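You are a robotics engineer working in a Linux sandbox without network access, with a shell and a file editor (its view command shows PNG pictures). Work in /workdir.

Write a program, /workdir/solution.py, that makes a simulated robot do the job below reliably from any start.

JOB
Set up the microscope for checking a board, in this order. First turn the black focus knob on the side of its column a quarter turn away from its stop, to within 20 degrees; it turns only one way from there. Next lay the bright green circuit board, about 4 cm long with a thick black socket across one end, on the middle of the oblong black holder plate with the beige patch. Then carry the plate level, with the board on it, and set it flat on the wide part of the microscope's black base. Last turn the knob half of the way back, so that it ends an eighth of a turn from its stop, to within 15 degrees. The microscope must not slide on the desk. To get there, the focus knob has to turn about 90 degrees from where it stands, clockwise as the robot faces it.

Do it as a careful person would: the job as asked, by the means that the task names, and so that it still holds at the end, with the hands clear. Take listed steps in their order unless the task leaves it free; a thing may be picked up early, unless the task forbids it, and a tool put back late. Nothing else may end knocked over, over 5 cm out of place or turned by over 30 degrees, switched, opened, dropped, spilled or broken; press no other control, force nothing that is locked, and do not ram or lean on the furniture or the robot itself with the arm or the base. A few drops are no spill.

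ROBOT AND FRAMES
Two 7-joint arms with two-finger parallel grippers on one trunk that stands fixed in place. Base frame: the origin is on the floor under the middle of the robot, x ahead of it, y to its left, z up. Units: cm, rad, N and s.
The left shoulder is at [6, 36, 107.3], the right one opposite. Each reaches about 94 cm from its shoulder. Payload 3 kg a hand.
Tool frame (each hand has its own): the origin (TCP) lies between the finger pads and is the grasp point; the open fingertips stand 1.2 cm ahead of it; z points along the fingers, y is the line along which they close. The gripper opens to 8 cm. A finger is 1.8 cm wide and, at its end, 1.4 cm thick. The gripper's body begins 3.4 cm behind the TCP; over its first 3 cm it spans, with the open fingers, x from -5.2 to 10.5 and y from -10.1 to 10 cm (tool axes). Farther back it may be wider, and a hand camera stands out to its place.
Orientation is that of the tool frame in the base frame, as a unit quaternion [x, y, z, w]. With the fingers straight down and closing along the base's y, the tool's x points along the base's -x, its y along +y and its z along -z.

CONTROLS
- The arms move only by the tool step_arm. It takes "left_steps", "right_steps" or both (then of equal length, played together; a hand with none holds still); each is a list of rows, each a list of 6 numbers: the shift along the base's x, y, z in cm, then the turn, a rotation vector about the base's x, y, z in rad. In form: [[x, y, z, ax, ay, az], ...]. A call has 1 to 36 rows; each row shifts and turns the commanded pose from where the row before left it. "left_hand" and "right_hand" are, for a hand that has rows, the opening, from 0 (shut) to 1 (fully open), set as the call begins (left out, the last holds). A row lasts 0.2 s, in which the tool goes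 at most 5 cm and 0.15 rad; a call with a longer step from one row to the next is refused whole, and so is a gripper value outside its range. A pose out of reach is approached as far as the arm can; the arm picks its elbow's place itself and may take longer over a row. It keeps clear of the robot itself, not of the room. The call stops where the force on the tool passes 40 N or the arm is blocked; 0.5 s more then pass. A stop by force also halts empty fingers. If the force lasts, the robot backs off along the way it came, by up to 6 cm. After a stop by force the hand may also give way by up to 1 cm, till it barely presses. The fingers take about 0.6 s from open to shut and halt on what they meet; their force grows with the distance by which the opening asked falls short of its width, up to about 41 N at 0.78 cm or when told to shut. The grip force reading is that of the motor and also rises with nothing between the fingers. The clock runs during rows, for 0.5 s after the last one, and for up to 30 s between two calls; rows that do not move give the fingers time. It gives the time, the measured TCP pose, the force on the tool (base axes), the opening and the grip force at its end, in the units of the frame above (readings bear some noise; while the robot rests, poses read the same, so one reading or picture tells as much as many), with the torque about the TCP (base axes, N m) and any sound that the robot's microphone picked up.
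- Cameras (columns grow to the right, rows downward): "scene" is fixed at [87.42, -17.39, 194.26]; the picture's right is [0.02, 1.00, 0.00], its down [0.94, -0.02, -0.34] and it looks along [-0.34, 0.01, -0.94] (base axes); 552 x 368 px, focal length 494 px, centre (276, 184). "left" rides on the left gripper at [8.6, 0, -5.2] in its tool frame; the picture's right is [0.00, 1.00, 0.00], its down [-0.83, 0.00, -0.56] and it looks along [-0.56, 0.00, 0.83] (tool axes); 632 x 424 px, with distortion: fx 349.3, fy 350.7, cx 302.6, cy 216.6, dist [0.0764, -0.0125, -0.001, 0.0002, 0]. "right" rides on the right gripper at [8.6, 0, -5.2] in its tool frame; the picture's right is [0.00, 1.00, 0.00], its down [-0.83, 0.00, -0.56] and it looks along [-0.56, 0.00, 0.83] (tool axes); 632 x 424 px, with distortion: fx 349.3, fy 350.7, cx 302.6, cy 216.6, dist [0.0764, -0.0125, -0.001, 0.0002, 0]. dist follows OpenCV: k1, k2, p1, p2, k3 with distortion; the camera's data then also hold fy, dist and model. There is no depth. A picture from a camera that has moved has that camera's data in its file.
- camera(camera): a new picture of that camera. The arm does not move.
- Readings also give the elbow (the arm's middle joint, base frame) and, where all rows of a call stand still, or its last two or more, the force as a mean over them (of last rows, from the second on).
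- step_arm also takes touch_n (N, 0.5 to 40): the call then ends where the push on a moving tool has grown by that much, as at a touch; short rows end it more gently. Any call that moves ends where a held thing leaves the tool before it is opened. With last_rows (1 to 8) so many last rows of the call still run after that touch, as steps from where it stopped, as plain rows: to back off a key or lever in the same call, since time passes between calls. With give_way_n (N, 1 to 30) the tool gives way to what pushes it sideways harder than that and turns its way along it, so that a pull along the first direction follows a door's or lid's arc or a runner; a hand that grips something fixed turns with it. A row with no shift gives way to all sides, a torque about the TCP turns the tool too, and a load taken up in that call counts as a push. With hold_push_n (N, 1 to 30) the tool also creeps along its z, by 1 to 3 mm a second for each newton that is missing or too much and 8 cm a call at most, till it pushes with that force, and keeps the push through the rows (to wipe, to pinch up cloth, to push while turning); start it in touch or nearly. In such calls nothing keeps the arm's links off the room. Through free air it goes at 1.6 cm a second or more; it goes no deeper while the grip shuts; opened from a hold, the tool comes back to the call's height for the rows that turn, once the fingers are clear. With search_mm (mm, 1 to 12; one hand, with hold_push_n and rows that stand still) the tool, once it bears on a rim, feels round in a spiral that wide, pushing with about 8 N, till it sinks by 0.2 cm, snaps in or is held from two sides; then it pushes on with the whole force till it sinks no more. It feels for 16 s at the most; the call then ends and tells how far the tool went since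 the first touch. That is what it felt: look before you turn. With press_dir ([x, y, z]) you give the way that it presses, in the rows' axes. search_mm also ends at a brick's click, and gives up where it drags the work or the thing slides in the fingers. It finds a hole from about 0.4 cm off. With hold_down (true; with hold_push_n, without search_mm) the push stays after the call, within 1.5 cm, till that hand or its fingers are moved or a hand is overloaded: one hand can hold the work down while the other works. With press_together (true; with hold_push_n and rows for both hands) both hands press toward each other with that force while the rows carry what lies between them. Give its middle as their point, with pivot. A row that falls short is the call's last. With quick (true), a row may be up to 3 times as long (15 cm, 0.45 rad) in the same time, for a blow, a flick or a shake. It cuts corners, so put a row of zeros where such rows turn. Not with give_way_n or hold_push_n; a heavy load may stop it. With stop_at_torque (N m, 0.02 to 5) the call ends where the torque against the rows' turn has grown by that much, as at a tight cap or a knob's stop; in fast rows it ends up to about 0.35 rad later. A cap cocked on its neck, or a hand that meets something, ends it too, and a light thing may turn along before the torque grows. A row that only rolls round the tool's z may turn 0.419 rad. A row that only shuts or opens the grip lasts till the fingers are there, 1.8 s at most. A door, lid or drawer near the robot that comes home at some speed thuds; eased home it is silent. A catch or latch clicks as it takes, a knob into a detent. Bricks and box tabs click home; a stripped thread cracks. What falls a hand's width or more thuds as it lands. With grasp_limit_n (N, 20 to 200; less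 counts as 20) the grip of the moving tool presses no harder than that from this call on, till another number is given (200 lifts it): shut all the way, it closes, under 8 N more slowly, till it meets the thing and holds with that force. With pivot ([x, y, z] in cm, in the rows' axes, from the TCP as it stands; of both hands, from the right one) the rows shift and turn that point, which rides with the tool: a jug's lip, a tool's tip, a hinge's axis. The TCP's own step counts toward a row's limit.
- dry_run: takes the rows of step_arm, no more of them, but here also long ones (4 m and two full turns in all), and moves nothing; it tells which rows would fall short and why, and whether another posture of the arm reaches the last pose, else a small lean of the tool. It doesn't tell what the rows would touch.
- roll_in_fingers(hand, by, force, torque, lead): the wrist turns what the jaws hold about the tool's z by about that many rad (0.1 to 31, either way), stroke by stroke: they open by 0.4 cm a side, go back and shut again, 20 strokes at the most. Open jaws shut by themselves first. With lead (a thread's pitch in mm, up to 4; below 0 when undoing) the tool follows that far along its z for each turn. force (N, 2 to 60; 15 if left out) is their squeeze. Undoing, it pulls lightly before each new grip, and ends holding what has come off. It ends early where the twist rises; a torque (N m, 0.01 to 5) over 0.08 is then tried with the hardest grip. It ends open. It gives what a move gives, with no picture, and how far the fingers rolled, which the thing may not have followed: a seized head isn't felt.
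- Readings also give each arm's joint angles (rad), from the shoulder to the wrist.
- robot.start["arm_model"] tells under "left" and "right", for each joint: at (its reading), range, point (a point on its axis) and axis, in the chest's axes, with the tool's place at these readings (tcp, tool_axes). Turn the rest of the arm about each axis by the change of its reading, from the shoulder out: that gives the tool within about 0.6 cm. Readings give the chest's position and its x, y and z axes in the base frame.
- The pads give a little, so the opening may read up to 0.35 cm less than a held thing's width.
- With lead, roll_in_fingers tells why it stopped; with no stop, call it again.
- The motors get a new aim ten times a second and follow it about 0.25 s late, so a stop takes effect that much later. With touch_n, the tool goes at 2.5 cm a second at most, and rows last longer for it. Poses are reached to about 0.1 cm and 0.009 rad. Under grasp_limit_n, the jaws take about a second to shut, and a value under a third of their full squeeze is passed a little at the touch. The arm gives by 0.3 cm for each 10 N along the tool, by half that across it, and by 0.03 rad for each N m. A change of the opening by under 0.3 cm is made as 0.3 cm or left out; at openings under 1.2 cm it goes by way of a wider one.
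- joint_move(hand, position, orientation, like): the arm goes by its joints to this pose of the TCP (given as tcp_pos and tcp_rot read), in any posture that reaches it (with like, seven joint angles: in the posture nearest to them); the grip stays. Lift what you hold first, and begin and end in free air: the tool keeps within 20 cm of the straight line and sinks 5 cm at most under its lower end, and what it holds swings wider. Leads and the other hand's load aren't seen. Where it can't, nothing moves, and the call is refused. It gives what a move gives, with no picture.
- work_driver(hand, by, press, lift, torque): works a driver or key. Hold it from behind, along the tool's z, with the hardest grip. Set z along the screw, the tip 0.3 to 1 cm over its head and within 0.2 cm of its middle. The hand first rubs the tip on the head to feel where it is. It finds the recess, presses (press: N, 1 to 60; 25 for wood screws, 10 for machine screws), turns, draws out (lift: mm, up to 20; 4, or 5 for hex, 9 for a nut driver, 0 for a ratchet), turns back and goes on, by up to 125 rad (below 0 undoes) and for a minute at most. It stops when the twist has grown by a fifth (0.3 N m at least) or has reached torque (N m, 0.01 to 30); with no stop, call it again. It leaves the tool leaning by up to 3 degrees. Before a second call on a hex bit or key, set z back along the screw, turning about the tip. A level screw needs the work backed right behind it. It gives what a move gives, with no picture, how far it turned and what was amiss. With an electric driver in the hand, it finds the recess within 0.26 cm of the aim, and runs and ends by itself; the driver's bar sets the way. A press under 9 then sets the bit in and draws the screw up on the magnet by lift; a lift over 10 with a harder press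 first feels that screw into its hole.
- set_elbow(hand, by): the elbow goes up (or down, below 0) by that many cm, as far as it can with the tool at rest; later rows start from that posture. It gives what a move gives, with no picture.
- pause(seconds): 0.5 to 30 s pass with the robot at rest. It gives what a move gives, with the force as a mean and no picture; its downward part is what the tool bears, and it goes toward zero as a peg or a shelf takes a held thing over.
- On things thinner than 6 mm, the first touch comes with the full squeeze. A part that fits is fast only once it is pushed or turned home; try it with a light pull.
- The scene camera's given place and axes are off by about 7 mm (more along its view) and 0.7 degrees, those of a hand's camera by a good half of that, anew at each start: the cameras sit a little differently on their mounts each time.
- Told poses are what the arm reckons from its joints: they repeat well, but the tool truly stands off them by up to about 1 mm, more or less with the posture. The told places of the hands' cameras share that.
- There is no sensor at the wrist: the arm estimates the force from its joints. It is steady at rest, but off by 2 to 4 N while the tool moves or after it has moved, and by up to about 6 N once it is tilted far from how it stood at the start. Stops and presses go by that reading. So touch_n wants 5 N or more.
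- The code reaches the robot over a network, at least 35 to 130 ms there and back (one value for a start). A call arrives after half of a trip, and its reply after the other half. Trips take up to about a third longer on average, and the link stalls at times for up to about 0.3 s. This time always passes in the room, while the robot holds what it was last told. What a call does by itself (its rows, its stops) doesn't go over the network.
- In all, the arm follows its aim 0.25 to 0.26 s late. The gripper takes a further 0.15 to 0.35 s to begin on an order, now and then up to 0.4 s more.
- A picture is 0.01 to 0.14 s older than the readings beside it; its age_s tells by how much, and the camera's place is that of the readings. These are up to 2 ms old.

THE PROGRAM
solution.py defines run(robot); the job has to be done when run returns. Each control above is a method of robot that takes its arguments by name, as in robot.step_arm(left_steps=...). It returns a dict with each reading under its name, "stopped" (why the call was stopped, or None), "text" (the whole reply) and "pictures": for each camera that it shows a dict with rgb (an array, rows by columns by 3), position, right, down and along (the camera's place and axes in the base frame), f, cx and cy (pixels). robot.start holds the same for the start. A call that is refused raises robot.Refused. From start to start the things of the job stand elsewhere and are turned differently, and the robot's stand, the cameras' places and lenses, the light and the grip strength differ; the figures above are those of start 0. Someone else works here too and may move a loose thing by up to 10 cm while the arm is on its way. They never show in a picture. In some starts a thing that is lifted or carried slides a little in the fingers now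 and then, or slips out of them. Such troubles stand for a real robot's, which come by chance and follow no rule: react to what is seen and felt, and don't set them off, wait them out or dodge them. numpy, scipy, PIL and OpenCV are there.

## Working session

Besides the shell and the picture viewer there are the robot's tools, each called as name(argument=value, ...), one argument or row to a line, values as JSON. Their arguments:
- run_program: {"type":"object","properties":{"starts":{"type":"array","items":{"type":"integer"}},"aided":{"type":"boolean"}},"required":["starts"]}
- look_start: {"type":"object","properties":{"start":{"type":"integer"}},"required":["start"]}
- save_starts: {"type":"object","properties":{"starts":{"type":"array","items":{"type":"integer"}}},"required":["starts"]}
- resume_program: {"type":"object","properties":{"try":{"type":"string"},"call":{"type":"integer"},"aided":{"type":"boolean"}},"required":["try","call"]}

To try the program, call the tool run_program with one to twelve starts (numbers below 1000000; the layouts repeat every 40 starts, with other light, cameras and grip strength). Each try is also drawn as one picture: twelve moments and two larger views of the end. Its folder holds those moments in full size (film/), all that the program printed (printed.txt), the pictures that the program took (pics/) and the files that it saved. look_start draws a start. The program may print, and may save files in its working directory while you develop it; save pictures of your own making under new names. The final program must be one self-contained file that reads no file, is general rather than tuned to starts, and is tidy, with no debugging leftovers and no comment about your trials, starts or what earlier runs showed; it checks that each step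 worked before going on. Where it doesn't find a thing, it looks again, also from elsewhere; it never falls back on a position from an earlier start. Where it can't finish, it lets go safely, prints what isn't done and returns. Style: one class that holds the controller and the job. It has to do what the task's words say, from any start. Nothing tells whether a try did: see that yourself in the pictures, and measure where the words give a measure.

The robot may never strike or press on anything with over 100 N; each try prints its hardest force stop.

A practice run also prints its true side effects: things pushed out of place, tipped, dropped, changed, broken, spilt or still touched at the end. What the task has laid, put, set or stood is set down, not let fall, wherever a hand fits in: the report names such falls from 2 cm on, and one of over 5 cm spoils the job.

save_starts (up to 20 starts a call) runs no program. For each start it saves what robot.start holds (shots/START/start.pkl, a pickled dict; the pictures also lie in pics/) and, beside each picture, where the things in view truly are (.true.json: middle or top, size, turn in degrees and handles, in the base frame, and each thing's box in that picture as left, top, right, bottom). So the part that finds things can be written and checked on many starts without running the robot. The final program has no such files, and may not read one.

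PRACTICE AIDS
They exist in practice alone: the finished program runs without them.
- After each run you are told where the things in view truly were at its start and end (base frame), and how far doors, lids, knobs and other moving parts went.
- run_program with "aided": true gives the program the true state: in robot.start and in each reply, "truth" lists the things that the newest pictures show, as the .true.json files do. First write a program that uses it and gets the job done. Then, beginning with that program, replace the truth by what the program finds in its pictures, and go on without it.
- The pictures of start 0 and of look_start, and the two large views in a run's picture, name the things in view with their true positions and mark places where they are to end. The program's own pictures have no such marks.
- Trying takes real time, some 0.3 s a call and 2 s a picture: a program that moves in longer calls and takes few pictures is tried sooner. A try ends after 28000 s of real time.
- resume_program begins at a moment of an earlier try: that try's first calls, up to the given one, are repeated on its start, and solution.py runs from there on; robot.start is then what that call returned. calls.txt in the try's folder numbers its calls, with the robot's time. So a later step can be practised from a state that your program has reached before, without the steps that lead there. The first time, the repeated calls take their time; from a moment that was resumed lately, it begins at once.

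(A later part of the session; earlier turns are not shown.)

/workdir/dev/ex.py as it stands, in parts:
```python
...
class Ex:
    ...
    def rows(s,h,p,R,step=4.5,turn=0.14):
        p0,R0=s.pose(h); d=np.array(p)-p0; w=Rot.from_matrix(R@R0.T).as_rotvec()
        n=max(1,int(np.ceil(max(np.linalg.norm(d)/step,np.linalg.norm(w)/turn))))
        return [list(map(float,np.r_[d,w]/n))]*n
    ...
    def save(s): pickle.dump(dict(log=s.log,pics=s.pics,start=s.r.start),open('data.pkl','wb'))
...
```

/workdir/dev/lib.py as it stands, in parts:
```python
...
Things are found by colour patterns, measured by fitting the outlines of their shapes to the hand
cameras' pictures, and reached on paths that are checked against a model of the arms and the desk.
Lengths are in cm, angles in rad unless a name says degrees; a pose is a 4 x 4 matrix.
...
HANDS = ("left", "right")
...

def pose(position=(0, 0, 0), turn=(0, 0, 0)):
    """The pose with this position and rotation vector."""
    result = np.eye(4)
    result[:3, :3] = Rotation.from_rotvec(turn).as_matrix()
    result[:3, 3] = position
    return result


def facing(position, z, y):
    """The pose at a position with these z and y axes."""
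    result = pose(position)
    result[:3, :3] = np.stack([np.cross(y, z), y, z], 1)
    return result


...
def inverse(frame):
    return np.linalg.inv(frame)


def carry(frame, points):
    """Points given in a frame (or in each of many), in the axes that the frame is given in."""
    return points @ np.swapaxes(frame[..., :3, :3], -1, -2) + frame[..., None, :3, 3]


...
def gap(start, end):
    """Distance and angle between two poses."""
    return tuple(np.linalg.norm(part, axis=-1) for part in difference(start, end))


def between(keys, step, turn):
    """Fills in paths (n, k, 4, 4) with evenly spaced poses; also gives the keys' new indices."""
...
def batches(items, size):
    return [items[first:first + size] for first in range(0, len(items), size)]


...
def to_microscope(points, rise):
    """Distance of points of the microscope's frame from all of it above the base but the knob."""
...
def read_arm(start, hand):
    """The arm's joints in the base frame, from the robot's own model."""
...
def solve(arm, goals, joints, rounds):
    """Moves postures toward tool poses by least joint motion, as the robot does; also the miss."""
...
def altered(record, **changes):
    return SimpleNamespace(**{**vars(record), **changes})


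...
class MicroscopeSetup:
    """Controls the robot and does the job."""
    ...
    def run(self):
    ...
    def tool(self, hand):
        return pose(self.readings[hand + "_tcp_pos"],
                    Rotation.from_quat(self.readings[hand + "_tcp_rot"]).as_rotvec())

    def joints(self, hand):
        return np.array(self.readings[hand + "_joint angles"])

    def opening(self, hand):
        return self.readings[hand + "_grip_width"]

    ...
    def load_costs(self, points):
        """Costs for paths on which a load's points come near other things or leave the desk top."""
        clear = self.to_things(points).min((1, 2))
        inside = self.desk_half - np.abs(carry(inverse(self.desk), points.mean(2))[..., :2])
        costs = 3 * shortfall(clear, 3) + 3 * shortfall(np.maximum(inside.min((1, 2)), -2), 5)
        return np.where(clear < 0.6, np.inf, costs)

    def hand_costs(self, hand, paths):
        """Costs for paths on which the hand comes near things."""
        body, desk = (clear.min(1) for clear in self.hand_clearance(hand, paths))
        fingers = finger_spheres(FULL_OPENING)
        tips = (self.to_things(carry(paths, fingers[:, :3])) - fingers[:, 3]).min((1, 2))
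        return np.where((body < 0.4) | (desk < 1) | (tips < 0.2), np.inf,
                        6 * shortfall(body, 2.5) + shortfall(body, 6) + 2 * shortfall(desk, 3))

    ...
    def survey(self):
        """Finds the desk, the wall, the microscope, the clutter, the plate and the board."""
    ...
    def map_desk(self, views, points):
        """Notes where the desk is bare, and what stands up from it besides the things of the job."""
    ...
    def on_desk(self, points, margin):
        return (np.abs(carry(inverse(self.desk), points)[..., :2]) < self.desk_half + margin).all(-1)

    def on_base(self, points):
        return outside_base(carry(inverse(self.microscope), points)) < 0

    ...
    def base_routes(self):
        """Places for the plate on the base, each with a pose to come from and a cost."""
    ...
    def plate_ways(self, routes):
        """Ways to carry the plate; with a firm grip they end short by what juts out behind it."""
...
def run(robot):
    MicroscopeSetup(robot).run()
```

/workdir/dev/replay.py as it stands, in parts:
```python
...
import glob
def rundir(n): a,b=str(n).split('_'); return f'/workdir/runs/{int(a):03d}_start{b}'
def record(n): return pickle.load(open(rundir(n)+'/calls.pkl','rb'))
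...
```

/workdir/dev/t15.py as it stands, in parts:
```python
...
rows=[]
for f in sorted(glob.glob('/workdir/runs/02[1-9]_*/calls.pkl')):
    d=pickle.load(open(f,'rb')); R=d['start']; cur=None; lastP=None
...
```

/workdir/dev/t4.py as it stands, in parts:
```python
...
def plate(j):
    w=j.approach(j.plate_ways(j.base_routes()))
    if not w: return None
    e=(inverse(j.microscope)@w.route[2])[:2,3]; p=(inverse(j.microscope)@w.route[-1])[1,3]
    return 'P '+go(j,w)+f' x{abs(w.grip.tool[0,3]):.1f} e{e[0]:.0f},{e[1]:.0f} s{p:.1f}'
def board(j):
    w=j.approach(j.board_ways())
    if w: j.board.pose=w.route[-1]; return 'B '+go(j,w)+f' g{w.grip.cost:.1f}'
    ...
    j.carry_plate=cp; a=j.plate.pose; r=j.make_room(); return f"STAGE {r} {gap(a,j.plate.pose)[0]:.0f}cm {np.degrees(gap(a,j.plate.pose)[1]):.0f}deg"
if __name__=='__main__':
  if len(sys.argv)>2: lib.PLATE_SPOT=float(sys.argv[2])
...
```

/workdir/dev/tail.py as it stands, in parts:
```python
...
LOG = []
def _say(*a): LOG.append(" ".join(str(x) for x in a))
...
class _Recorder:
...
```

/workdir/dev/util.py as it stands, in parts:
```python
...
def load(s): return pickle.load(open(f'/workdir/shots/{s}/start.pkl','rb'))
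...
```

```bash
cd /workdir/dev && cat > fake.py <<'EOF'
"""replays an unaided try from its saved pictures with a kinematic stand-in for the robot: fake.py 23_1027 [start.pkl source try]"""
import sys, json, glob, pickle, copy, os
exec(open('/workdir/dev/lib.py').read()+open('/workdir/dev/tail.py').read())
from PIL import Image
def rundir(n): a,b=str(n).split('_'); return f'/workdir/runs/{int(a):03d}_start{b}'
def pic(f):
    d=json.load(open(f[:-4]+'.json')); d['rgb']=np.array(Image.open(f).convert('RGB')); return d
class Out(Exception): pass
class Fake:
    class Refused(Exception): pass
    def __init__(s,n,start):
        s.start=copy.deepcopy(start); s.start.pop('truth',None)
        fs=sorted(glob.glob(rundir(n)+'/pics/*.png'))
        s.start['pictures']={f.split('_')[-1][:-4]:pic(f) for f in fs if '/000_' in f}
        s.files=[f for f in fs if '/000_' not in f]; s.r={k:v for k,v in s.start.items() if k!='pictures'}; s.r['stopped']=None
        s.arms={h:read_arm(s.start,h) for h in HANDS}
        s.told={h:inverse(s.tool(h))@facing(p['position'],p['along'],p['down']) for h,p in s.start['pictures'].items() if h in HANDS}
    def tool(s,h): return pose(s.r[h+'_tcp_pos'],Rotation.from_quat(s.r[h+'_tcp_rot']).as_rotvec())
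    def put(s,h,T,q=None):
        q=np.array(s.r[h+'_joint angles']) if q is None else np.array(q)
        s.r[h+'_joint angles']=solve(s.arms[h],T[None],q[None],8)[0][0].tolist()
        s.r[h+'_tcp_pos']=T[:3,3].tolist(); s.r[h+'_tcp_rot']=Rotation.from_matrix(T[:3,:3]).as_quat().tolist()
    def joint_move(s,hand,position,orientation,like):
        s.put(hand,pose(position,Rotation.from_quat(orientation).as_rotvec()),like); return dict(s.r)
    def step_arm(s,**k):
        h='left' if 'left_steps' in k else 'right'; rows=k[h+'_steps']; stop=None
        if k.get('touch_n')==6: rows=rows[:(len(rows)*(37 if s.job.holding else 58))//100+1]; stop='touch'
        for row in rows:
            T=s.tool(h); T[:3,:3]=Rotation.from_rotvec(row[3:]).as_matrix()@T[:3,:3]; T[:3,3]+=row[:3]; s.put(h,T)
        if h+'_hand' in k:
            o=k[h+'_hand']*8
            s.r[h+'_grip_width']=o if o else (4.1 if s.job.holding=='knob' else (s.width if s.width>5 else s.width))
        return dict(s.r,stopped=stop)
    def pause(s,seconds):
        if not s.files: raise Out()
        f=s.files[0]; h=f.split('_')[-1][:-4]; p=pic(f); T=facing(p['position'],p['along'],p['down'])@inverse(s.told[h])
        d,a=gap(T,s.tool(h))
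        if d>1 or a>.05 or h!=s.job.working: _say('   !! replay is off by',round(d,1),round(a,2),f[-14:])
        s.put(h,T); return dict(s.r)
    def camera(s,camera):
        f=s.files.pop(0); _say('   file',f[-14:]); return dict(pictures={camera:pic(f)})
def replay(n,src=None):
    start=pickle.load(open(rundir(src)+'/calls.pkl','rb'))['start'] if src else pickle.load(open(f'/workdir/shots/{n.split("_")[1]}/start.pkl','rb'))
    f=Fake(n,start); job=f.job=MicroscopeSetup(_Recorder(f)); old=job.take
    def take(t,w): f.width=w.grip.width; return old(t,w)
    job.take=take
    try: job.run()
    except Out: _say('OUT OF PICTURES'); print('out of pictures')
    return job
if __name__=='__main__':
    job=replay(*sys.argv[1:]); open(f'/tmp/fake_{sys.argv[1]}.txt','w').write('\n'.join(LOG)+'\n')
EOF
export OMP_NUM_THREADS=1; (python3 fake.py 23_1027 24_1027 &  python3 fake.py 23_1022 24_1022; wait); grep -v "^    fit\|^route" /tmp/fake_23_1027.txt | cut -c1-250 | grep -A14 -B6 "088_left\|!!" | head -70; echo =======; grep -v "^route" /tmp/fake_23_1022.txt | cut -c1-250 | grep -A24 "143_right\|!!" | head -70; grep "find_micro\|^stroke" /tmp/fake_23_1022.txt
```

```text
out of pictures
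Not done, as no grip takes the board to the plate and the plate to the base: put the board on the plate and the plate on the base; turn the knob half of the way back; take the hands clear
take [59] t=0 cpu=1.0 circuit board True width 3.12
   file s/078_left.png
  [62] pic left
locate [62] t=0 cpu=0.8 holder plate True (58.16,13.42,75.85|-165.7 t0.7)
  [65] stopped step_arm {'touch_n': 6} touch
touch_down [65] t=0 cpu=0.0 0.60 of 1.60 tcp [56.56 12.7  78.27]
   file s/088_left.png
  [70] pic left
locate [70] t=0 cpu=0.4 holder plate True (58.12,13.40,75.80|-165.8 t1.0)
locate [70] t=0 cpu=0.4 circuit board True (58.19,13.15,76.63|-165.9 t0.0)
plan [70] t=0 cpu=1.8 n=2655 NONE
plan [70] t=0 cpu=1.6 n=2160 NONE
plan [70] t=0 cpu=1.5 n=2655 NONE
plan [70] t=0 cpu=1.4 n=2160 NONE
plan [70] t=0 cpu=1.4 n=2160 NONE
plan [70] t=0 cpu=1.5 n=2160 NONE
plan [70] t=0 cpu=1.7 n=2655 NONE
plan [70] t=0 cpu=1.6 n=2160 NONE
plan [70] t=0 cpu=1.5 n=2160 NONE
plan [70] t=0 cpu=1.5 n=2655 NONE
plan [70] t=0 cpu=1.7 n=2655 NONE
=======
   !! replay is off by 0.3 0.26 /044_right.png
   file /044_right.png
  [36] pic right
    fit n=15 (77.19,-19.58,76.42|-109.0 t1.8) -> (77.12,-19.45,76.46|-109.0 t1.6) rise 0.00->-0.004 share 0.69 
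   file /055_right.png
  [44] pic right
    fit n=15 (77.12,-19.45,76.46|-109.0 t1.6) -> (77.12,-19.45,76.46|-109.0 t1.6) rise 1.50->1.474 share 0.70 
    fit n=15 (77.12,-19.45,76.46|-109.0 t1.6) -> (77.12,-19.45,76.46|-109.0 t1.6) rise 0.75->0.772 share 0.43 
    fit n=15 (77.12,-19.45,76.46|-109.0 t1.6) -> (77.12,-19.45,76.46|-109.0 t1.6) rise -0.00->0.385 share 0.39 
stroke [44] t=0 cpu=1.1 knob 90.0 scope (77.12,-19.45,76.46|-109.0 t1.6)
plan [44] t=0 cpu=0.4 n=96 left cost 1.33 q [ 0.2   0.4   0.    2.07 -0.    0.67  0.11] first [63.9  24.3  87.33] z [ 0.  0. -1.] x [-1.    0.09  0.  ] width 3.12 route (65.62,24.23,78.36|174.8 t0.0) (69.99,10.26,78.36|147.2 t0.0) (69.99,10.26,76.76|
   file s/069_left.png
  [55] pic left
    fit n=3 (65.62,24.23,75.93|174.8 t0.0) -> (65.52,24.26,75.87|174.9 t0.4) rise 0.00->0.000 share 0.63 like 0.71
    fit n=3 (65.37,24.23,75.95|172.5 t0.0) -> (65.50,24.26,75.88|175.0 t0.4) rise 0.00->0.000 share 0.65 like 0.71
    fit n=3 (66.62,23.98,75.95|0.0 t0.0) -> (66.84,23.92,75.97|-4.3 t0.1) rise 0.00->0.000 share 0.23 like 0.51
    fit n=3 (66.12,25.23,75.95|-82.5 t0.0) -> (65.98,25.40,75.95|-74.9 t0.0) rise 0.00->0.000 share 0.11 like 0.49
    fit n=3 (74.86,12.48,75.95|-120.0 t0.0) -> (74.67,12.83,75.93|-123.2 t0.0) rise 0.00->0.000 share 0.15 like 0.47
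    fit n=3 (74.25,12.89,76.46|-120.0 t13.7) -> (74.23,13.05,76.40|-123.5 t13.5) rise 0.00->0.000 share 0.13 like 0.48
    fit n=3 (74.61,12.73,75.95|-150.0 t0.0) -> (74.28,12.61,75.93|-143.1 t0.0) rise 0.00->0.000 share 0.10 like 0.48
    fit n=3 (73.95,13.17,76.51|-150.5 t11.7) -> (73.84,13.07,76.52|-148.9 t11.7) rise 0.00->0.000 share 0.06 like 0.48
    fit n=3 (72.86,13.48,75.95|-97.5 t0.0) -> (72.16,13.57,75.93|-98.0 t0.0) rise 0.00->0.000 share 0.07 like 0.39
    fit n=3 (72.22,13.93,76.55|-97.0 t12.7) -> (71.91,13.68,76.61|-98.9 t12.7) rise 0.00->0.000 share 0.05 like 0.44
    fit n=3 (77.11,30.72,75.95|82.5 t0.0) -> (77.11,30.72,75.95|82.5 t0.0) rise 0.00->0.000 share 0.00 like 0.44
    fit n=3 (77.11,30.47,75.95|-22.5 t0.0) -> (77.11,30.47,75.95|-22.5 t0.0) rise 0.00->0.000 share 0.00 like 0.44
--
   file /143_right.png
  [117] pic right
    fit n=4 (73.10,-28.69,77.77|-19.0 t0.0) -> (73.25,-28.87,77.82|-18.2 t0.9) rise 0.00->0.000 share 0.32 like 0.68
    fit n=4 (77.99,-29.16,77.82|-90.0 t0.0) -> (78.30,-29.40,77.85|-81.6 t0.4) rise 0.00->0.000 share 0.30 like 0.70
    fit n=4 (73.63,-29.70,77.75|-15.0 t0.0) -> (73.19,-29.21,77.81|-15.7 t0.8) rise 0.00->0.000 share 0.22 like 0.68
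    fit n=4 (80.97,-30.65,77.83|-157.5 t0.0) -> (81.32,-30.89,77.83|-155.9 t0.5) rise 0.00->0.000 share 0.11 like 0.62
    fit n=4 (76.95,-29.46,79.50|-156.0 t24.0) -> (76.90,-29.55,79.35|-163.7 t23.3) rise 0.00->0.000 share 0.35 like 0.42
    fit n=4 (74.72,-21.71,77.97|45.0 t0.0) -> (75.23,-21.53,77.99|44.0 t0.1) rise 0.00->0.000 share 0.06 like 0.57
    fit n=4 (76.69,-22.69,77.97|105.0 t0.0) -> (76.86,-23.05,78.02|100.4 t0.3) rise 0.00->0.000 share 0.20 like 0.53
    fit n=4 (66.83,-20.34,75.95|157.5 t0.0) -> (66.97,-19.98,75.95|161.2 t0.1) rise 0.00->0.000 share 0.04 like 0.45
    fit n=4 (65.01,-20.70,77.86|157.5 t14.6) -> (64.72,-19.96,78.29|158.6 t19.9) rise 0.00->0.000 share 0.08 like 0.52
locate [117] t=0 cpu=0.5 holder plate True (73.25,-28.87,77.82|-18.2 t0.9)
    fit n=3 (73.38,-28.47,78.53|161.1 t0.5) -> (72.94,-28.57,78.43|161.8 t0.8) rise 0.00->0.000 share 0.37 like 0.48
    fit n=3 (73.40,-28.65,78.65|157.5 t0.0) -> (73.23,-28.66,78.65|163.0 t0.2) rise 0.00->0.000 share 0.41 like 0.55
    fit n=3 (75.09,-29.63,78.67|-15.0 t0.0) -> (75.59,-29.32,78.70|-9.3 t0.2) rise 0.00->0.000 share 0.17 like 0.45
    fit n=3 (75.92,-20.36,78.00|-105.0 t0.0) -> (76.12,-20.37,78.01|-103.3 t0.1) rise 0.00->0.000 share 0.07 like 0.51
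    fit n=3 (74.10,-25.93,78.68|142.5 t0.0) -> (74.47,-26.09,78.69|139.8 t0.2) rise 0.00->0.000 share 0.12 like 0.49
    fit n=3 (73.70,-25.86,78.89|143.8 t21.3) -> (74.00,-26.14,79.20|144.3 t21.6) rise 0.00->0.000 share 0.09 like 0.37
    fit n=3 (73.63,-27.66,78.66|67.5 t0.0) -> (73.52,-28.19,78.65|67.6 t0.2) rise 0.00->0.000 share 0.40 like 0.48
    fit n=3 (74.10,-26.42,78.67|22.5 t0.0) -> (74.20,-26.59,78.69|27.2 t0.1) rise 0.00->0.000 share 0.11 like 0.47
    fit n=3 (73.47,-26.31,79.00|20.5 t21.5) -> (73.32,-26.31,79.01|14.6 t20.9) rise 0.00->0.000 share 0.11 like 0.51
    fit n=3 (79.00,-20.63,78.03|-82.5 t0.0) -> (78.91,-20.69,78.03|-84.4 t0.0) rise 0.00->0.000 share 0.14 like 0.49
    fit n=3 (72.70,-31.14,78.63|157.5 t0.0) -> (72.32,-31.24,78.62|153.2 t0.1) rise 0.00->0.000 share 0.11 like 0.48
locate [117] t=0 cpu=0.4 circuit board True (73.23,-28.66,78.64|163.0 t0.0)
plan [117] t=0 cpu=0.8 n=1056 right cost 0.59 q [ 0.51  0.3   0.08  2.32 -2.17  1.28  0.64] first [ 63.01 -15.23  97.89] z [ 0.95 -0.33  0.  ] x [-0.29 -0.83  0.48] deg -45 standoff 10.0 lean 0
find_microscope [28] t=0 cpu=4.8 True (77.19,-19.58,76.42|-109.0 t1.8)
stroke [44] t=0 cpu=1.1 knob 90.0 scope (77.12,-19.45,76.46|-109.0 t1.6)
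```

```bash
cd /workdir/dev && grep "^survey\|^find_mic\|^stroke" /tmp/fake_23_1027.txt | cut -c1-250; cat > t20.py <<'EOF'
import sys; sys.argv=['x']
src=open('/workdir/dev/fake.py').read().split("if __name__")[0]; exec(src)
class Stop(Exception): pass
def mr(self): raise Out()
MicroscopeSetup.make_room=mr
keep={}
old=MicroscopeSetup.map_desk
def md(self,views,points): keep['points']=points; old(self,views,points)
MicroscopeSetup.map_desk=md
j=replay('23_1027','24_1027')
ways=j.plate_ways(j.base_routes())
paths,marks=between(np.array([w.keys for w in ways]),4,.25)
laden,loads=paths[:,marks[2]:marks[-2]+1],np.array([w.load for w in ways])
lc=np.concatenate([j.load_costs(carry(laden[s],loads[s,None])) for s in batches(np.arange(len(ways)),200)])
print('load ok',np.isfinite(lc).sum(),'of',len(ways))
for h in HANDS:
    hc=np.concatenate([j.hand_costs(h,paths[s]) for s in batches(np.arange(len(ways)),60)]); print(h,'hand ok',np.isfinite(hc).sum())
idx=np.argwhere(j.clutter<0.01)+j.map_corner
print(len(idx)); near=idx[(np.hypot(idx[:,0]-60,idx[:,1])<24)]
top={}
for p in near: top[(round(p[0]),round(p[1]))]=max(top.get((round(p[0]),round(p[1])),0),p[2])
print(sorted(top.items()))
P=keep['points']; print(P[(np.hypot(P[:,0]-60,P[:,1])<24)&(to_microscope(carry(inverse(j.microscope),P),0)>3.5)&(P[:,2]>78.5)][:40])
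EOF
OMP_NUM_THREADS=1 python3 t20.py; grep -n "def stereo_points" -A62 p2_vision.py
```

```text
find_microscope [27] t=0 cpu=4.9 True (69.18,-14.42,75.81|-170.7 t0.3)
survey [27] t=0 cpu=12.6 desk (79.00,6.50,76.00|-90.0 t0.0) [65.5 26. ] walls [array([ 0.,  1., -0., 59.])] rests [np.float64(3.026760154306214e-16), np.float64(-2.4535984971011712e-17)] mounts [array([-0.04,  0.33,  0.74]), array([ 0.06, -0.1 ,  0.4
stroke [44] t=0 cpu=0.7 knob 90.0 scope (69.39,-14.69,75.95|-170.9 t0.1)
out of pictures
load ok 702 of 2655
left hand ok 0
right hand ok 0
2978
[((50, -22), np.float64(101.80791007290708)), ((50, -20), np.float64(101.80791007290708)), ((50, -8), np.float64(93.80791007290708)), ((50, -6), np.float64(93.80791007290708)), ((51, -20), np.float64(101.80791007290708))]
[[ 49.56 -20.46 101.4 ]
 [ 49.56 -20.4  101.4 ]
 [ 49.62 -20.46 101.43]
 [ 49.62 -20.4  101.43]
 [ 49.65 -21.65 101.45]
 [ 49.65 -21.59 101.45]
 [ 49.67 -20.46 101.46]
 [ 49.67 -20.4  101.46]
 [ 49.7  -21.65 101.48]
 [ 49.71 -21.59 101.48]
 [ 49.69  -6.54  93.19]
 [ 49.7   -6.52  93.28]
 [ 49.7   -6.47  93.32]
 [ 49.7   -6.36  93.28]
 [ 49.76  -6.8   93.12]
 [ 49.76  -6.75  93.16]
 [ 49.76  -6.71  93.23]
 [ 49.76  -6.63  93.23]
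 [ 49.77  -6.55  93.23]
 [ 49.77  -6.49  93.27]
 [ 49.77  -6.44  93.32]
 [ 49.77  -6.36  93.32]
 [ 49.77  -6.21  93.23]
 [ 49.89 -20.4  101.58]
 [ 49.9  -20.34 101.58]
 [ 49.9  -20.28 101.58]
 [ 49.83  -7.35  93.46]
 [ 49.83  -7.25  93.44]
 [ 49.83  -7.15  93.42]
 [ 49.84  -7.06  93.4 ]
 [ 49.83  -6.9   93.29]
 [ 49.84  -6.83  93.31]
 [ 49.84  -6.74  93.31]
 [ 49.84  -6.63  93.27]
 [ 49.84  -6.55  93.27]
 [ 49.84  -6.46  93.27]
 [ 49.84  -6.4   93.29]
 [ 49.85  -6.34  93.34]
 [ 49.85  -6.21  93.27]
 [ 49.95 -20.4  101.61]]
402:def stereo_points(first, second):
403-    """Points on everything but the bare desk that two views side by side both show."""
404-    line = second.frame[:3, 3] - first.frame[:3, 3]
405-    if line @ first.frame[:3, 0] < 0:
406-        return stereo_points(second, first)
407-    down = unit(np.cross(first.frame[:3, 2], line))
408-    axes = np.stack([unit(line), down, np.cross(unit(line), down)])
409-    focal, (rows, columns), spare = first.focal[0], first.open.shape, 128
410-    u, v = np.meshgrid(np.arange(-spare, columns) - first.centre[0], np.arange(rows) - first.centre[1])
411-    rays = np.stack([u / focal, v / focal, np.ones_like(u)], -1) @ axes
412-    pixels = [project(view, view.frame[:3, 3] + 10 * rays) for view in (first, second)]
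413-    images = [sample(view.smooth, p).astype(np.uint8) for view, p in zip((first, second), pixels)]
414-    matcher = cv2.StereoSGBM_create(16, spare - 16, 5, P1=600, P2=4800, disp12MaxDiff=1,
415-                                    uniquenessRatio=12, speckleWindowSize=120, speckleRange=1,
416-                                    mode=cv2.STEREO_SGBM_MODE_HH)
417-    disparity = matcher.compute(*images) / 16
418-    partner = np.stack(np.meshgrid(np.arange(u.shape[1]), np.arange(rows)), -1) \
419-        - disparity[..., None] * [1, 0]
420-    usable = [sample(view.open * (1 - view.colours["desk"]), p)
421-              for view, p in zip((first, second), pixels)]
422-    good = (disparity >= 16) & (usable[0] > 0.9) & (sample(usable[1], partner) > 0.9)
423-    return first.frame[:3, 3] + rays[good] * (focal * np.linalg.norm(line) / disparity[good])[:, None]
424-
425-
426-def fit_desk(views, height):
427-    """The orange desk top's middle, x along it and y away from the robot, and its half size."""
428-    points = ground(np.array([55, 0, height]), 110, 1.0)
429-    orange = np.max([sample(view.open * view.colours["orange"], project(view, points))
430-                     for view in views], 0) > 0.5
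431-    orange = ndimage.binary_opening(orange, iterations=2)
432-    if not orange.any():
433-        raise RuntimeError("the desk is not in sight")
434-    patches = ndimage.label(ndimage.binary_dilation(orange, iterations=5))[0]
435-    top = points[orange & (patches == np.bincount(patches[orange]).argmax())]
436-    middle, size, degrees = cv2.minAreaRect(top[:, :2].astype(np.float32))
437-    desk = pose([*middle, height], np.radians(degrees + 90 * (size[0] < size[1])) * Z)
438-    if desk[:2, 1] @ middle < 0:
439-        desk = desk @ pose(turn=np.pi * Z)
440-    return desk, np.array([max(size), min(size)]) / 2
441-
442-
443-def clutter_distances(points, bare):
444-    """Distances from what stands on the desk, on a 1 cm grid, from points on its surfaces.
445-
446-    Points over a well surrounded bare part of the desk are taken for mistakes.
447-    """
448-    counts = np.zeros((*bare.shape, 45))
449-    cells = np.rint(points[points[:, 2] > 1.8]).astype(int)
450-    np.add.at(counts, tuple(cells[((cells >= 0) & (cells < counts.shape)).all(1)].T), 1)
451-    counts[ndimage.binary_erosion(bare)] = 0
452-    surfaces = (counts >= 4) & (ndimage.uniform_filter(counts, 3) * 27 >= 60)
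453-    filled = np.maximum.accumulate(surfaces[..., ::-1], 2)[..., ::-1]
454-    if not filled.any():
455-        return np.full(counts.shape, 99.0)
456-    return ndimage.distance_transform_edt(~filled) - 0.6
```

```bash
cd /workdir/dev && ls /workdir/shots | tr '\n' ' ' && cat > t21.py <<'EOF'
"""stores the survey's stereo points and desk colour per view for many tries"""
import sys; names=sys.argv[1:]; sys.argv=['x']
exec(open('/workdir/dev/fake.py').read().split("if __name__")[0])
keep={}
def md(self,views,points):
    old(self,views,points); keep.update(points=points.astype(np.float32),views=[altered(v,smooth=None,colours={'desk':v.colours['desk']}) for v in views]); raise Out()
old=MicroscopeSetup.map_desk; MicroscopeSetup.map_desk=md
os.makedirs('/tmp/surv',exist_ok=True)
for n in names:
    s=int(n.split('_')[1]); LOG.clear()
    start=pickle.load(open(f'/workdir/shots/{s%40}/start.pkl','rb'))
    f=Fake(n,start); j=f.job=MicroscopeSetup(_Recorder(f))
    try: j.survey()
    except Out: pass
    off=[l for l in LOG if '!!' in l]
    pickle.dump(dict(keep,desk=j.desk,half=j.desk_half,h=j.desk_height,scope=j.microscope,plate=(j.plate.pose,j.plate.sure),board=(j.board.pose,j.board.sure),walls=j.walls),open(f'/tmp/surv/{n}.pkl','wb'))
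    print(n,len(keep['points']),off,flush=True)
EOF
export OMP_NUM_THREADS=1; (python3 t21.py 23_10{20..29} 15_100{0..4} > /tmp/a.txt 2>&1 & python3 t21.py 22_10{10..19} 15_100{5..9} > /tmp/b.txt 2>&1; wait); cat /tmp/a.txt /tmp/b.txt | cut -c1-150
```

```text
0 1 10 11 12 13 14 15 16 17 18 19 2 20 21 22 23 24 25 26 27 28 29 3 30 31 32 33 34 35 36 37 38 39 4 5 6 7 8 9 23_1020 211302 ['   !! replay is off by 8.0 0.0 s/007_left.png', '   !! replay is off by 8.0 0.0 s/011_left.png', '   !! replay is off by 8.1 0.0 s/01
23_1021 171928 ['   !! replay is off by 50.5 0.38 s/017_left.png', '   !! replay is off by 8.0 0.01 s/020_left.png', '   !! replay is off by 6.8 0.01 
23_1022 207442 ['   !! replay is off by 13.0 0.01 /030_right.png', '   !! replay is off by 13.0 0.01 /034_right.png']
23_1023 246989 ['   !! replay is off by 17.4 0.44 /022_right.png', '   !! replay is off by 19.1 0.44 /025_right.png', '   !! replay is off by 28.3 3.1
23_1024 225683 ['   !! replay is off by 13.3 0.44 s/019_left.png', '   !! replay is off by 15.5 0.43 s/023_left.png', '   !! replay is off by 17.4 0.0
23_1025 218522 ['   !! replay is off by 15.0 0.43 s/017_left.png', '   !! replay is off by 16.7 0.43 s/021_left.png', '   !! replay is off by 12.0 0.0
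23_1026 193334 ['   !! replay is off by 10.0 0.36 s/017_left.png', '   !! replay is off by 8.8 0.36 s/021_left.png', '   !! replay is off by 16.6 0.01
23_1027 119351 ['   !! replay is off by 3.6 0.01 /029_right.png', '   !! replay is off by 3.7 0.01 /033_right.png']
23_1028 177578 ['   !! replay is off by 1.2 0.03 s/009_left.png', '   !! replay is off by 6.2 0.32 s/014_left.png', '   !! replay is off by 5.4 0.33 s
23_1029 181346 ['   !! replay is off by 9.3 0.26 s/011_left.png', '   !! replay is off by 9.5 0.26 s/015_left.png', '   !! replay is off by 46.8 0.8 /
15_1000 219460 ['   !! replay is off by 13.2 0.0 /028_right.png', '   !! replay is off by 13.2 0.0 /032_right.png', '   !! replay is off by 13.2 0.0 /
15_1001 174766 ['   !! replay is off by 8.0 0.0 s/009_left.png', '   !! replay is off by 8.0 0.0 s/013_left.png', '   !! replay is off by 15.9 0.44 s/
15_1002 128998 ['   !! replay is off by 39.6 0.79 s/011_left.png', '   !! replay is off by 8.0 0.0 s/014_left.png', '   !! replay is off by 21.0 0.01 
15_1003 258988 ['   !! replay is off by 1.0 0.0 s/010_left.png', '   !! replay is off by 12.8 0.35 s/017_left.png', '   !! replay is off by 11.6 0.35 
15_1004 213149 ['   !! replay is off by 1.2 0.0 s/007_left.png', '   !! replay is off by 1.2 0.0 s/011_left.png', '   !! replay is off by 1.2 0.01 s/0
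22_1010 221989 ['   !! replay is off by 16.6 0.43 s/019_left.png', '   !! replay is off by 17.9 0.43 s/022_left.png', '   !! replay is off by 19.3 0.0
22_1011 145232 ['   !! replay is off by 16.5 0.1 /024_right.png', '   !! replay is off by 8.1 0.01 /028_right.png']
22_1012 221986 ['   !! replay is off by 2.5 0.0 s/008_left.png', '   !! replay is off by 2.5 0.01 s/012_left.png', '   !! replay is off by 11.5 0.43 s
22_1013 202225 ['   !! replay is off by 12.6 0.0 /021_right.png', '   !! replay is off by 12.4 0.01 /024_right.png', '   !! replay is off by 25.4 0.44
22_1014 227952 ['   !! replay is off by 10.0 0.35 s/017_left.png', '   !! replay is off by 9.9 0.36 s/020_left.png', '   !! replay is off by 24.0 0.01
22_1015 234093 ['   !! replay is off by 11.9 0.0 /030_right.png', '   !! replay is off by 12.1 0.01 /033_right.png']
22_1016 123227 ['   !! replay is off by 1.1 0.0 s/013_left.png', '   !! replay is off by 13.6 0.26 s/019_left.png', '   !! replay is off by 13.6 0.27 
22_1017 241781 ['   !! replay is off by 15.3 0.26 s/009_left.png', '   !! replay is off by 15.3 0.26 s/013_left.png', '   !! replay is off by 9.1 0.27
22_1018 225379 ['   !! replay is off by 2.0 0.0 s/010_left.png', '   !! replay is off by 2.0 0.0 s/013_left.png', '   !! replay is off by 1.7 0.0 s/01
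22_1019 223929 ['   !! replay is off by 23.7 3.14 s/017_left.png', '   !! replay is off by 21.0 3.14 s/020_left.png', '   !! replay is off by 7.2 0.26
15_1005 196247 ['   !! replay is off by 1.0 0.0 s/009_left.png', '   !! replay is off by 1.0 0.0 s/013_left.png', '   !! replay is off by 1.0 0.0 s/02
15_1006 193260 ['   !! replay is off by 1.0 0.01 s/012_left.png', '   !! replay is off by 9.0 0.0 /027_right.png', '   !! replay is off by 9.0 0.01 /0
15_1007 241195 []
15_1008 173294 ['   !! replay is off by 6.1 0.35 s/024_left.png', '   !! replay is off by 7.1 0.35 s/028_left.png']
15_1009 236876 ['   !! replay is off by 5.8 0.35 s/008_left.png', '   !! replay is off by 7.0 0.35 s/012_left.png', '   !! replay is off by 9.4 0.35 /
```

```bash
cd /workdir/dev && cat > t22.py <<'EOF'
import sys; sys.argv=['x']
exec(open('/workdir/dev/fake.py').read().split("if __name__")[0])
for n in ('24_1022','24_1027'):
    a=pickle.load(open(rundir(n)+'/calls.pkl','rb'))['start']; b=pickle.load(open(f'/workdir/shots/{int(n[3:])%40}/start.pkl','rb'))
    print([(a[h+'_tcp_pos'],b[h+'_tcp_pos']) for h in HANDS])
tiles=[]
for f in sorted(glob.glob('/tmp/surv/*.pkl')):
    d=pickle.load(open(f,'rb')); j=MicroscopeSetup(SimpleNamespace(start=b))
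    j.desk,j.desk_half,j.desk_height,j.microscope=d['desk'],d['half'],d['h'],d['scope']
    j.plate.pose,j.plate.sure=d['plate']; j.board.pose,j.board.sure=d['board']
    j.map_desk(d['views'],d['points'].astype(float))
    H=(j.clutter<0).sum(2).astype(np.float32)
    g=carry(j.desk,np.stack(np.meshgrid(np.arange(-75,75,.5),np.arange(-45,35,.5),[0]),-1)[:,:,0])-j.map_corner
    co=[g[...,0],g[...,1]]
    h=ndimage.map_coordinates(H,co,order=0); bare=ndimage.map_coordinates(j.bare.astype(float),co,order=0); P=g+j.map_corner
    im=np.zeros((*h.shape,3),np.uint8)+40; im[j.on_desk(P,0)]=(90,90,90); im[bare>.5]=(150,100,60); im[j.on_base(P)]=(0,0,0)
    im[h>0]=(80,160,255); im[h>6]=(255,255,0); im[h>13]=(255,0,0)
    im=np.ascontiguousarray(im[::-1]); cv2.putText(im,os.path.basename(f)[:-4],(2,155),0,.4,(255,255,255)); tiles.append(im)
while len(tiles)%5: tiles.append(tiles[0]*0)
Image.fromarray(np.vstack([np.hstack(tiles[i:i+5]) for i in range(0,len(tiles),5)])).save('/tmp/maps.png')
EOF
python3 t22.py
```

```text
[([58.33, 28.52, 130.32], [54.85, 19.28, 129.01]), ([56.85, -23.71, 123.54], [57.76, -26.02, 131.74])]
[([58.37, 31.14, 126.22], [55.26, 31.28, 124.68]), ([62.06, -22.1, 123.57], [62.05, -23.74, 123.32])]
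```

View /tmp/maps.png

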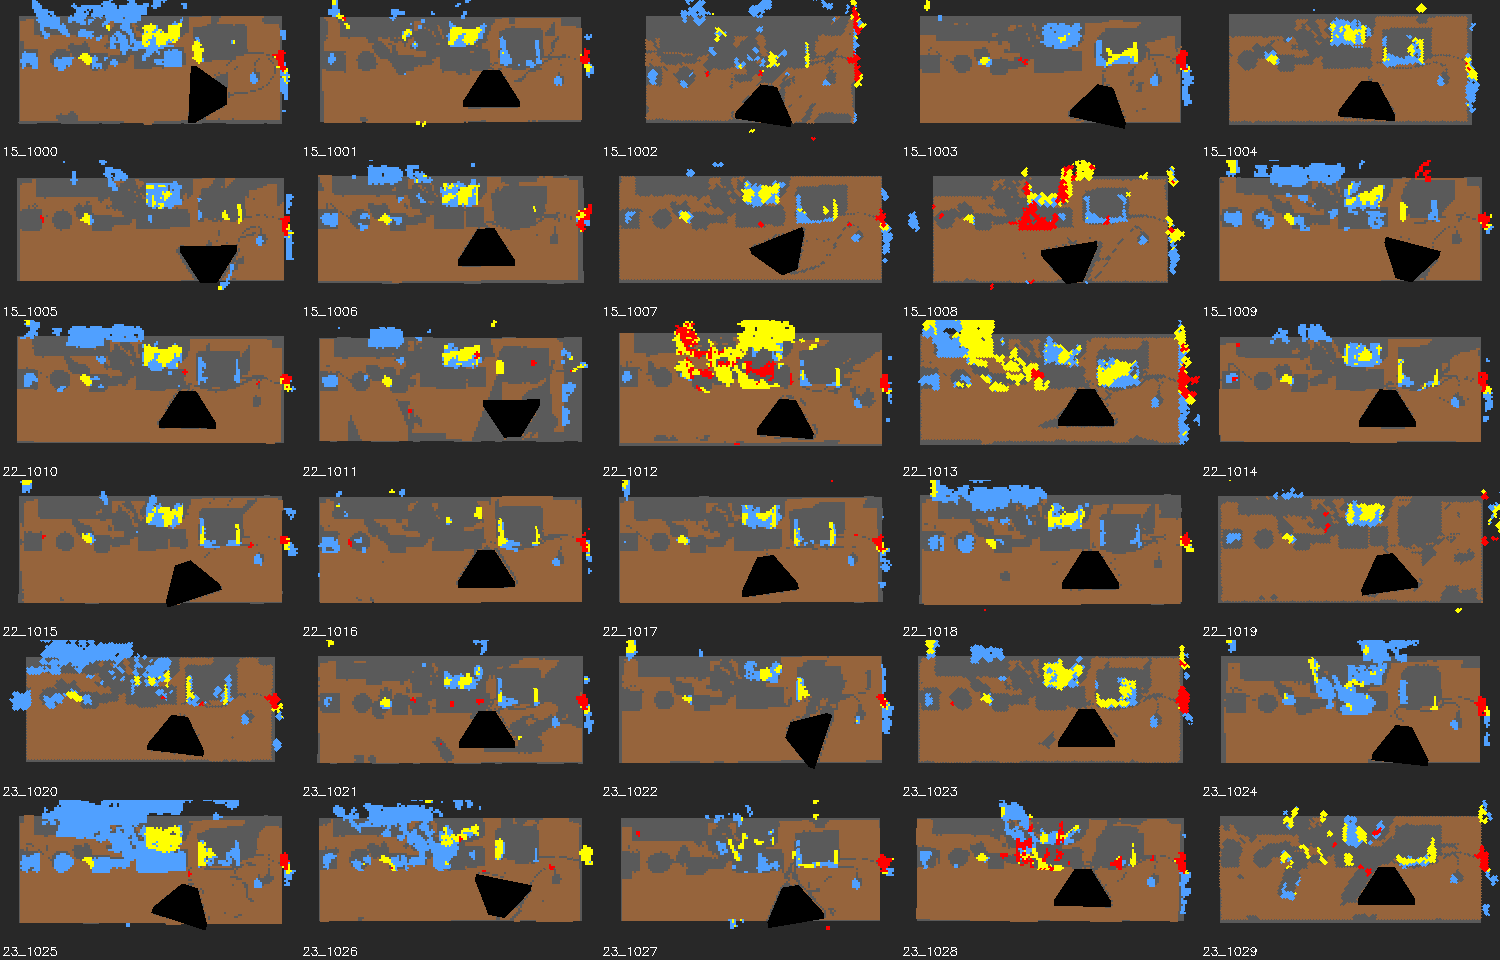

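save_starts(
  starts=[1000,1001,1002,1003,1004,1005,1006,1007,1008,1009,1010,1011,1012,1013,1014],
)

```text
shots/1000: start.pkl, pics/000_scene.true.json, pics/000_right.true.json, pics/000_left.true.json
shots/1001: start.pkl, pics/000_scene.true.json, pics/000_right.true.json, pics/000_left.true.json
shots/1002: start.pkl, pics/000_scene.true.json, pics/000_right.true.json, pics/000_left.true.json
shots/1003: start.pkl, pics/000_scene.true.json, pics/000_right.true.json, pics/000_left.true.json
shots/1004: start.pkl, pics/000_scene.true.json, pics/000_right.true.json, pics/000_left.true.json
shots/1005: start.pkl, pics/000_scene.true.json, pics/000_right.true.json, pics/000_left.true.json
shots/1006: start.pkl, pics/000_scene.true.json, pics/000_right.true.json, pics/000_left.true.json
shots/1007: start.pkl, pics/000_scene.true.json, pics/000_right.true.json, pics/000_left.true.json
shots/1008: start.pkl, pics/000_scene.true.json, pics/000_right.true.json, pics/000_left.true.json
shots/1009: start.pkl, pics/000_scene.true.json, pics/000_right.true.json, pics/000_left.true.json
shots/1010: start.pkl, pics/000_scene.true.json, pics/000_right.true.json, pics/000_left.true.json
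shots/1011: start.pkl, pics/000_scene.true.json, pics/000_right.true.json, pics/000_left.true.json
shots/1012: start.pkl, pics/000_scene.true.json, pics/000_right.true.json, pics/000_left.true.json
shots/1013: start.pkl, pics/000_scene.true.json, pics/000_right.true.json, pics/000_left.true.json
shots/1014: start.pkl, pics/000_scene.true.json, pics/000_right.true.json, pics/000_left.true.json
```

save_starts(
  starts=[1015,1016,1017,1018,1019,1020,1021,1022,1023,1024,1025,1026,1027,1028,1029],
)

```text
shots/1015: start.pkl, pics/000_scene.true.json, pics/000_right.true.json, pics/000_left.true.json
shots/1016: start.pkl, pics/000_scene.true.json, pics/000_right.true.json, pics/000_left.true.json
shots/1017: start.pkl, pics/000_scene.true.json, pics/000_right.true.json, pics/000_left.true.json
shots/1018: start.pkl, pics/000_scene.true.json, pics/000_right.true.json, pics/000_left.true.json
shots/1019: start.pkl, pics/000_scene.true.json, pics/000_right.true.json, pics/000_left.true.json
shots/1020: start.pkl, pics/000_scene.true.json, pics/000_right.true.json, pics/000_left.true.json
shots/1021: start.pkl, pics/000_scene.true.json, pics/000_right.true.json, pics/000_left.true.json
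shots/1022: start.pkl, pics/000_scene.true.json, pics/000_right.true.json, pics/000_left.true.json
shots/1023: start.pkl, pics/000_scene.true.json, pics/000_right.true.json, pics/000_left.true.json
shots/1024: start.pkl, pics/000_scene.true.json, pics/000_right.true.json, pics/000_left.true.json
shots/1025: start.pkl, pics/000_scene.true.json, pics/000_right.true.json, pics/000_left.true.json
shots/1026: start.pkl, pics/000_scene.true.json, pics/000_right.true.json, pics/000_left.true.json
shots/1027: start.pkl, pics/000_scene.true.json, pics/000_right.true.json, pics/000_left.true.json
shots/1028: start.pkl, pics/000_scene.true.json, pics/000_right.true.json, pics/000_left.true.json
shots/1029: start.pkl, pics/000_scene.true.json, pics/000_right.true.json, pics/000_left.true.json
```

```bash
cd /workdir/dev && sed -i 's#shots/{s%40}/start.pkl#shots/{s}/start.pkl#' t21.py && export OMP_NUM_THREADS=1; (python3 t21.py 23_10{20..29} 15_100{0..4} > /tmp/a.txt 2>&1 & python3 t21.py 22_10{10..19} 15_100{5..9} > /tmp/b.txt 2>&1; wait); cat /tmp/a.txt /tmp/b.txt | cut -c1-70; python3 t22.py >/dev/null
```

```text
23_1020 184803 []
23_1021 199817 []
23_1022 213092 []
23_1023 224138 []
23_1024 214539 []
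23_1025 212309 []
23_1026 197536 []
23_1027 196309 []
23_1028 204777 []
23_1029 196281 []
15_1000 202000 []
15_1001 206631 []
15_1002 197450 []
15_1003 216482 []
15_1004 198271 []
22_1010 193631 []
22_1011 206490 []
22_1012 221097 []
22_1013 214375 []
22_1014 217735 []
22_1015 202908 []
22_1016 191919 []
22_1017 205490 []
22_1018 196258 []
22_1019 223523 []
15_1005 215328 []
15_1006 211113 []
15_1007 216963 []
15_1008 186898 []
15_1009 213310 []
```

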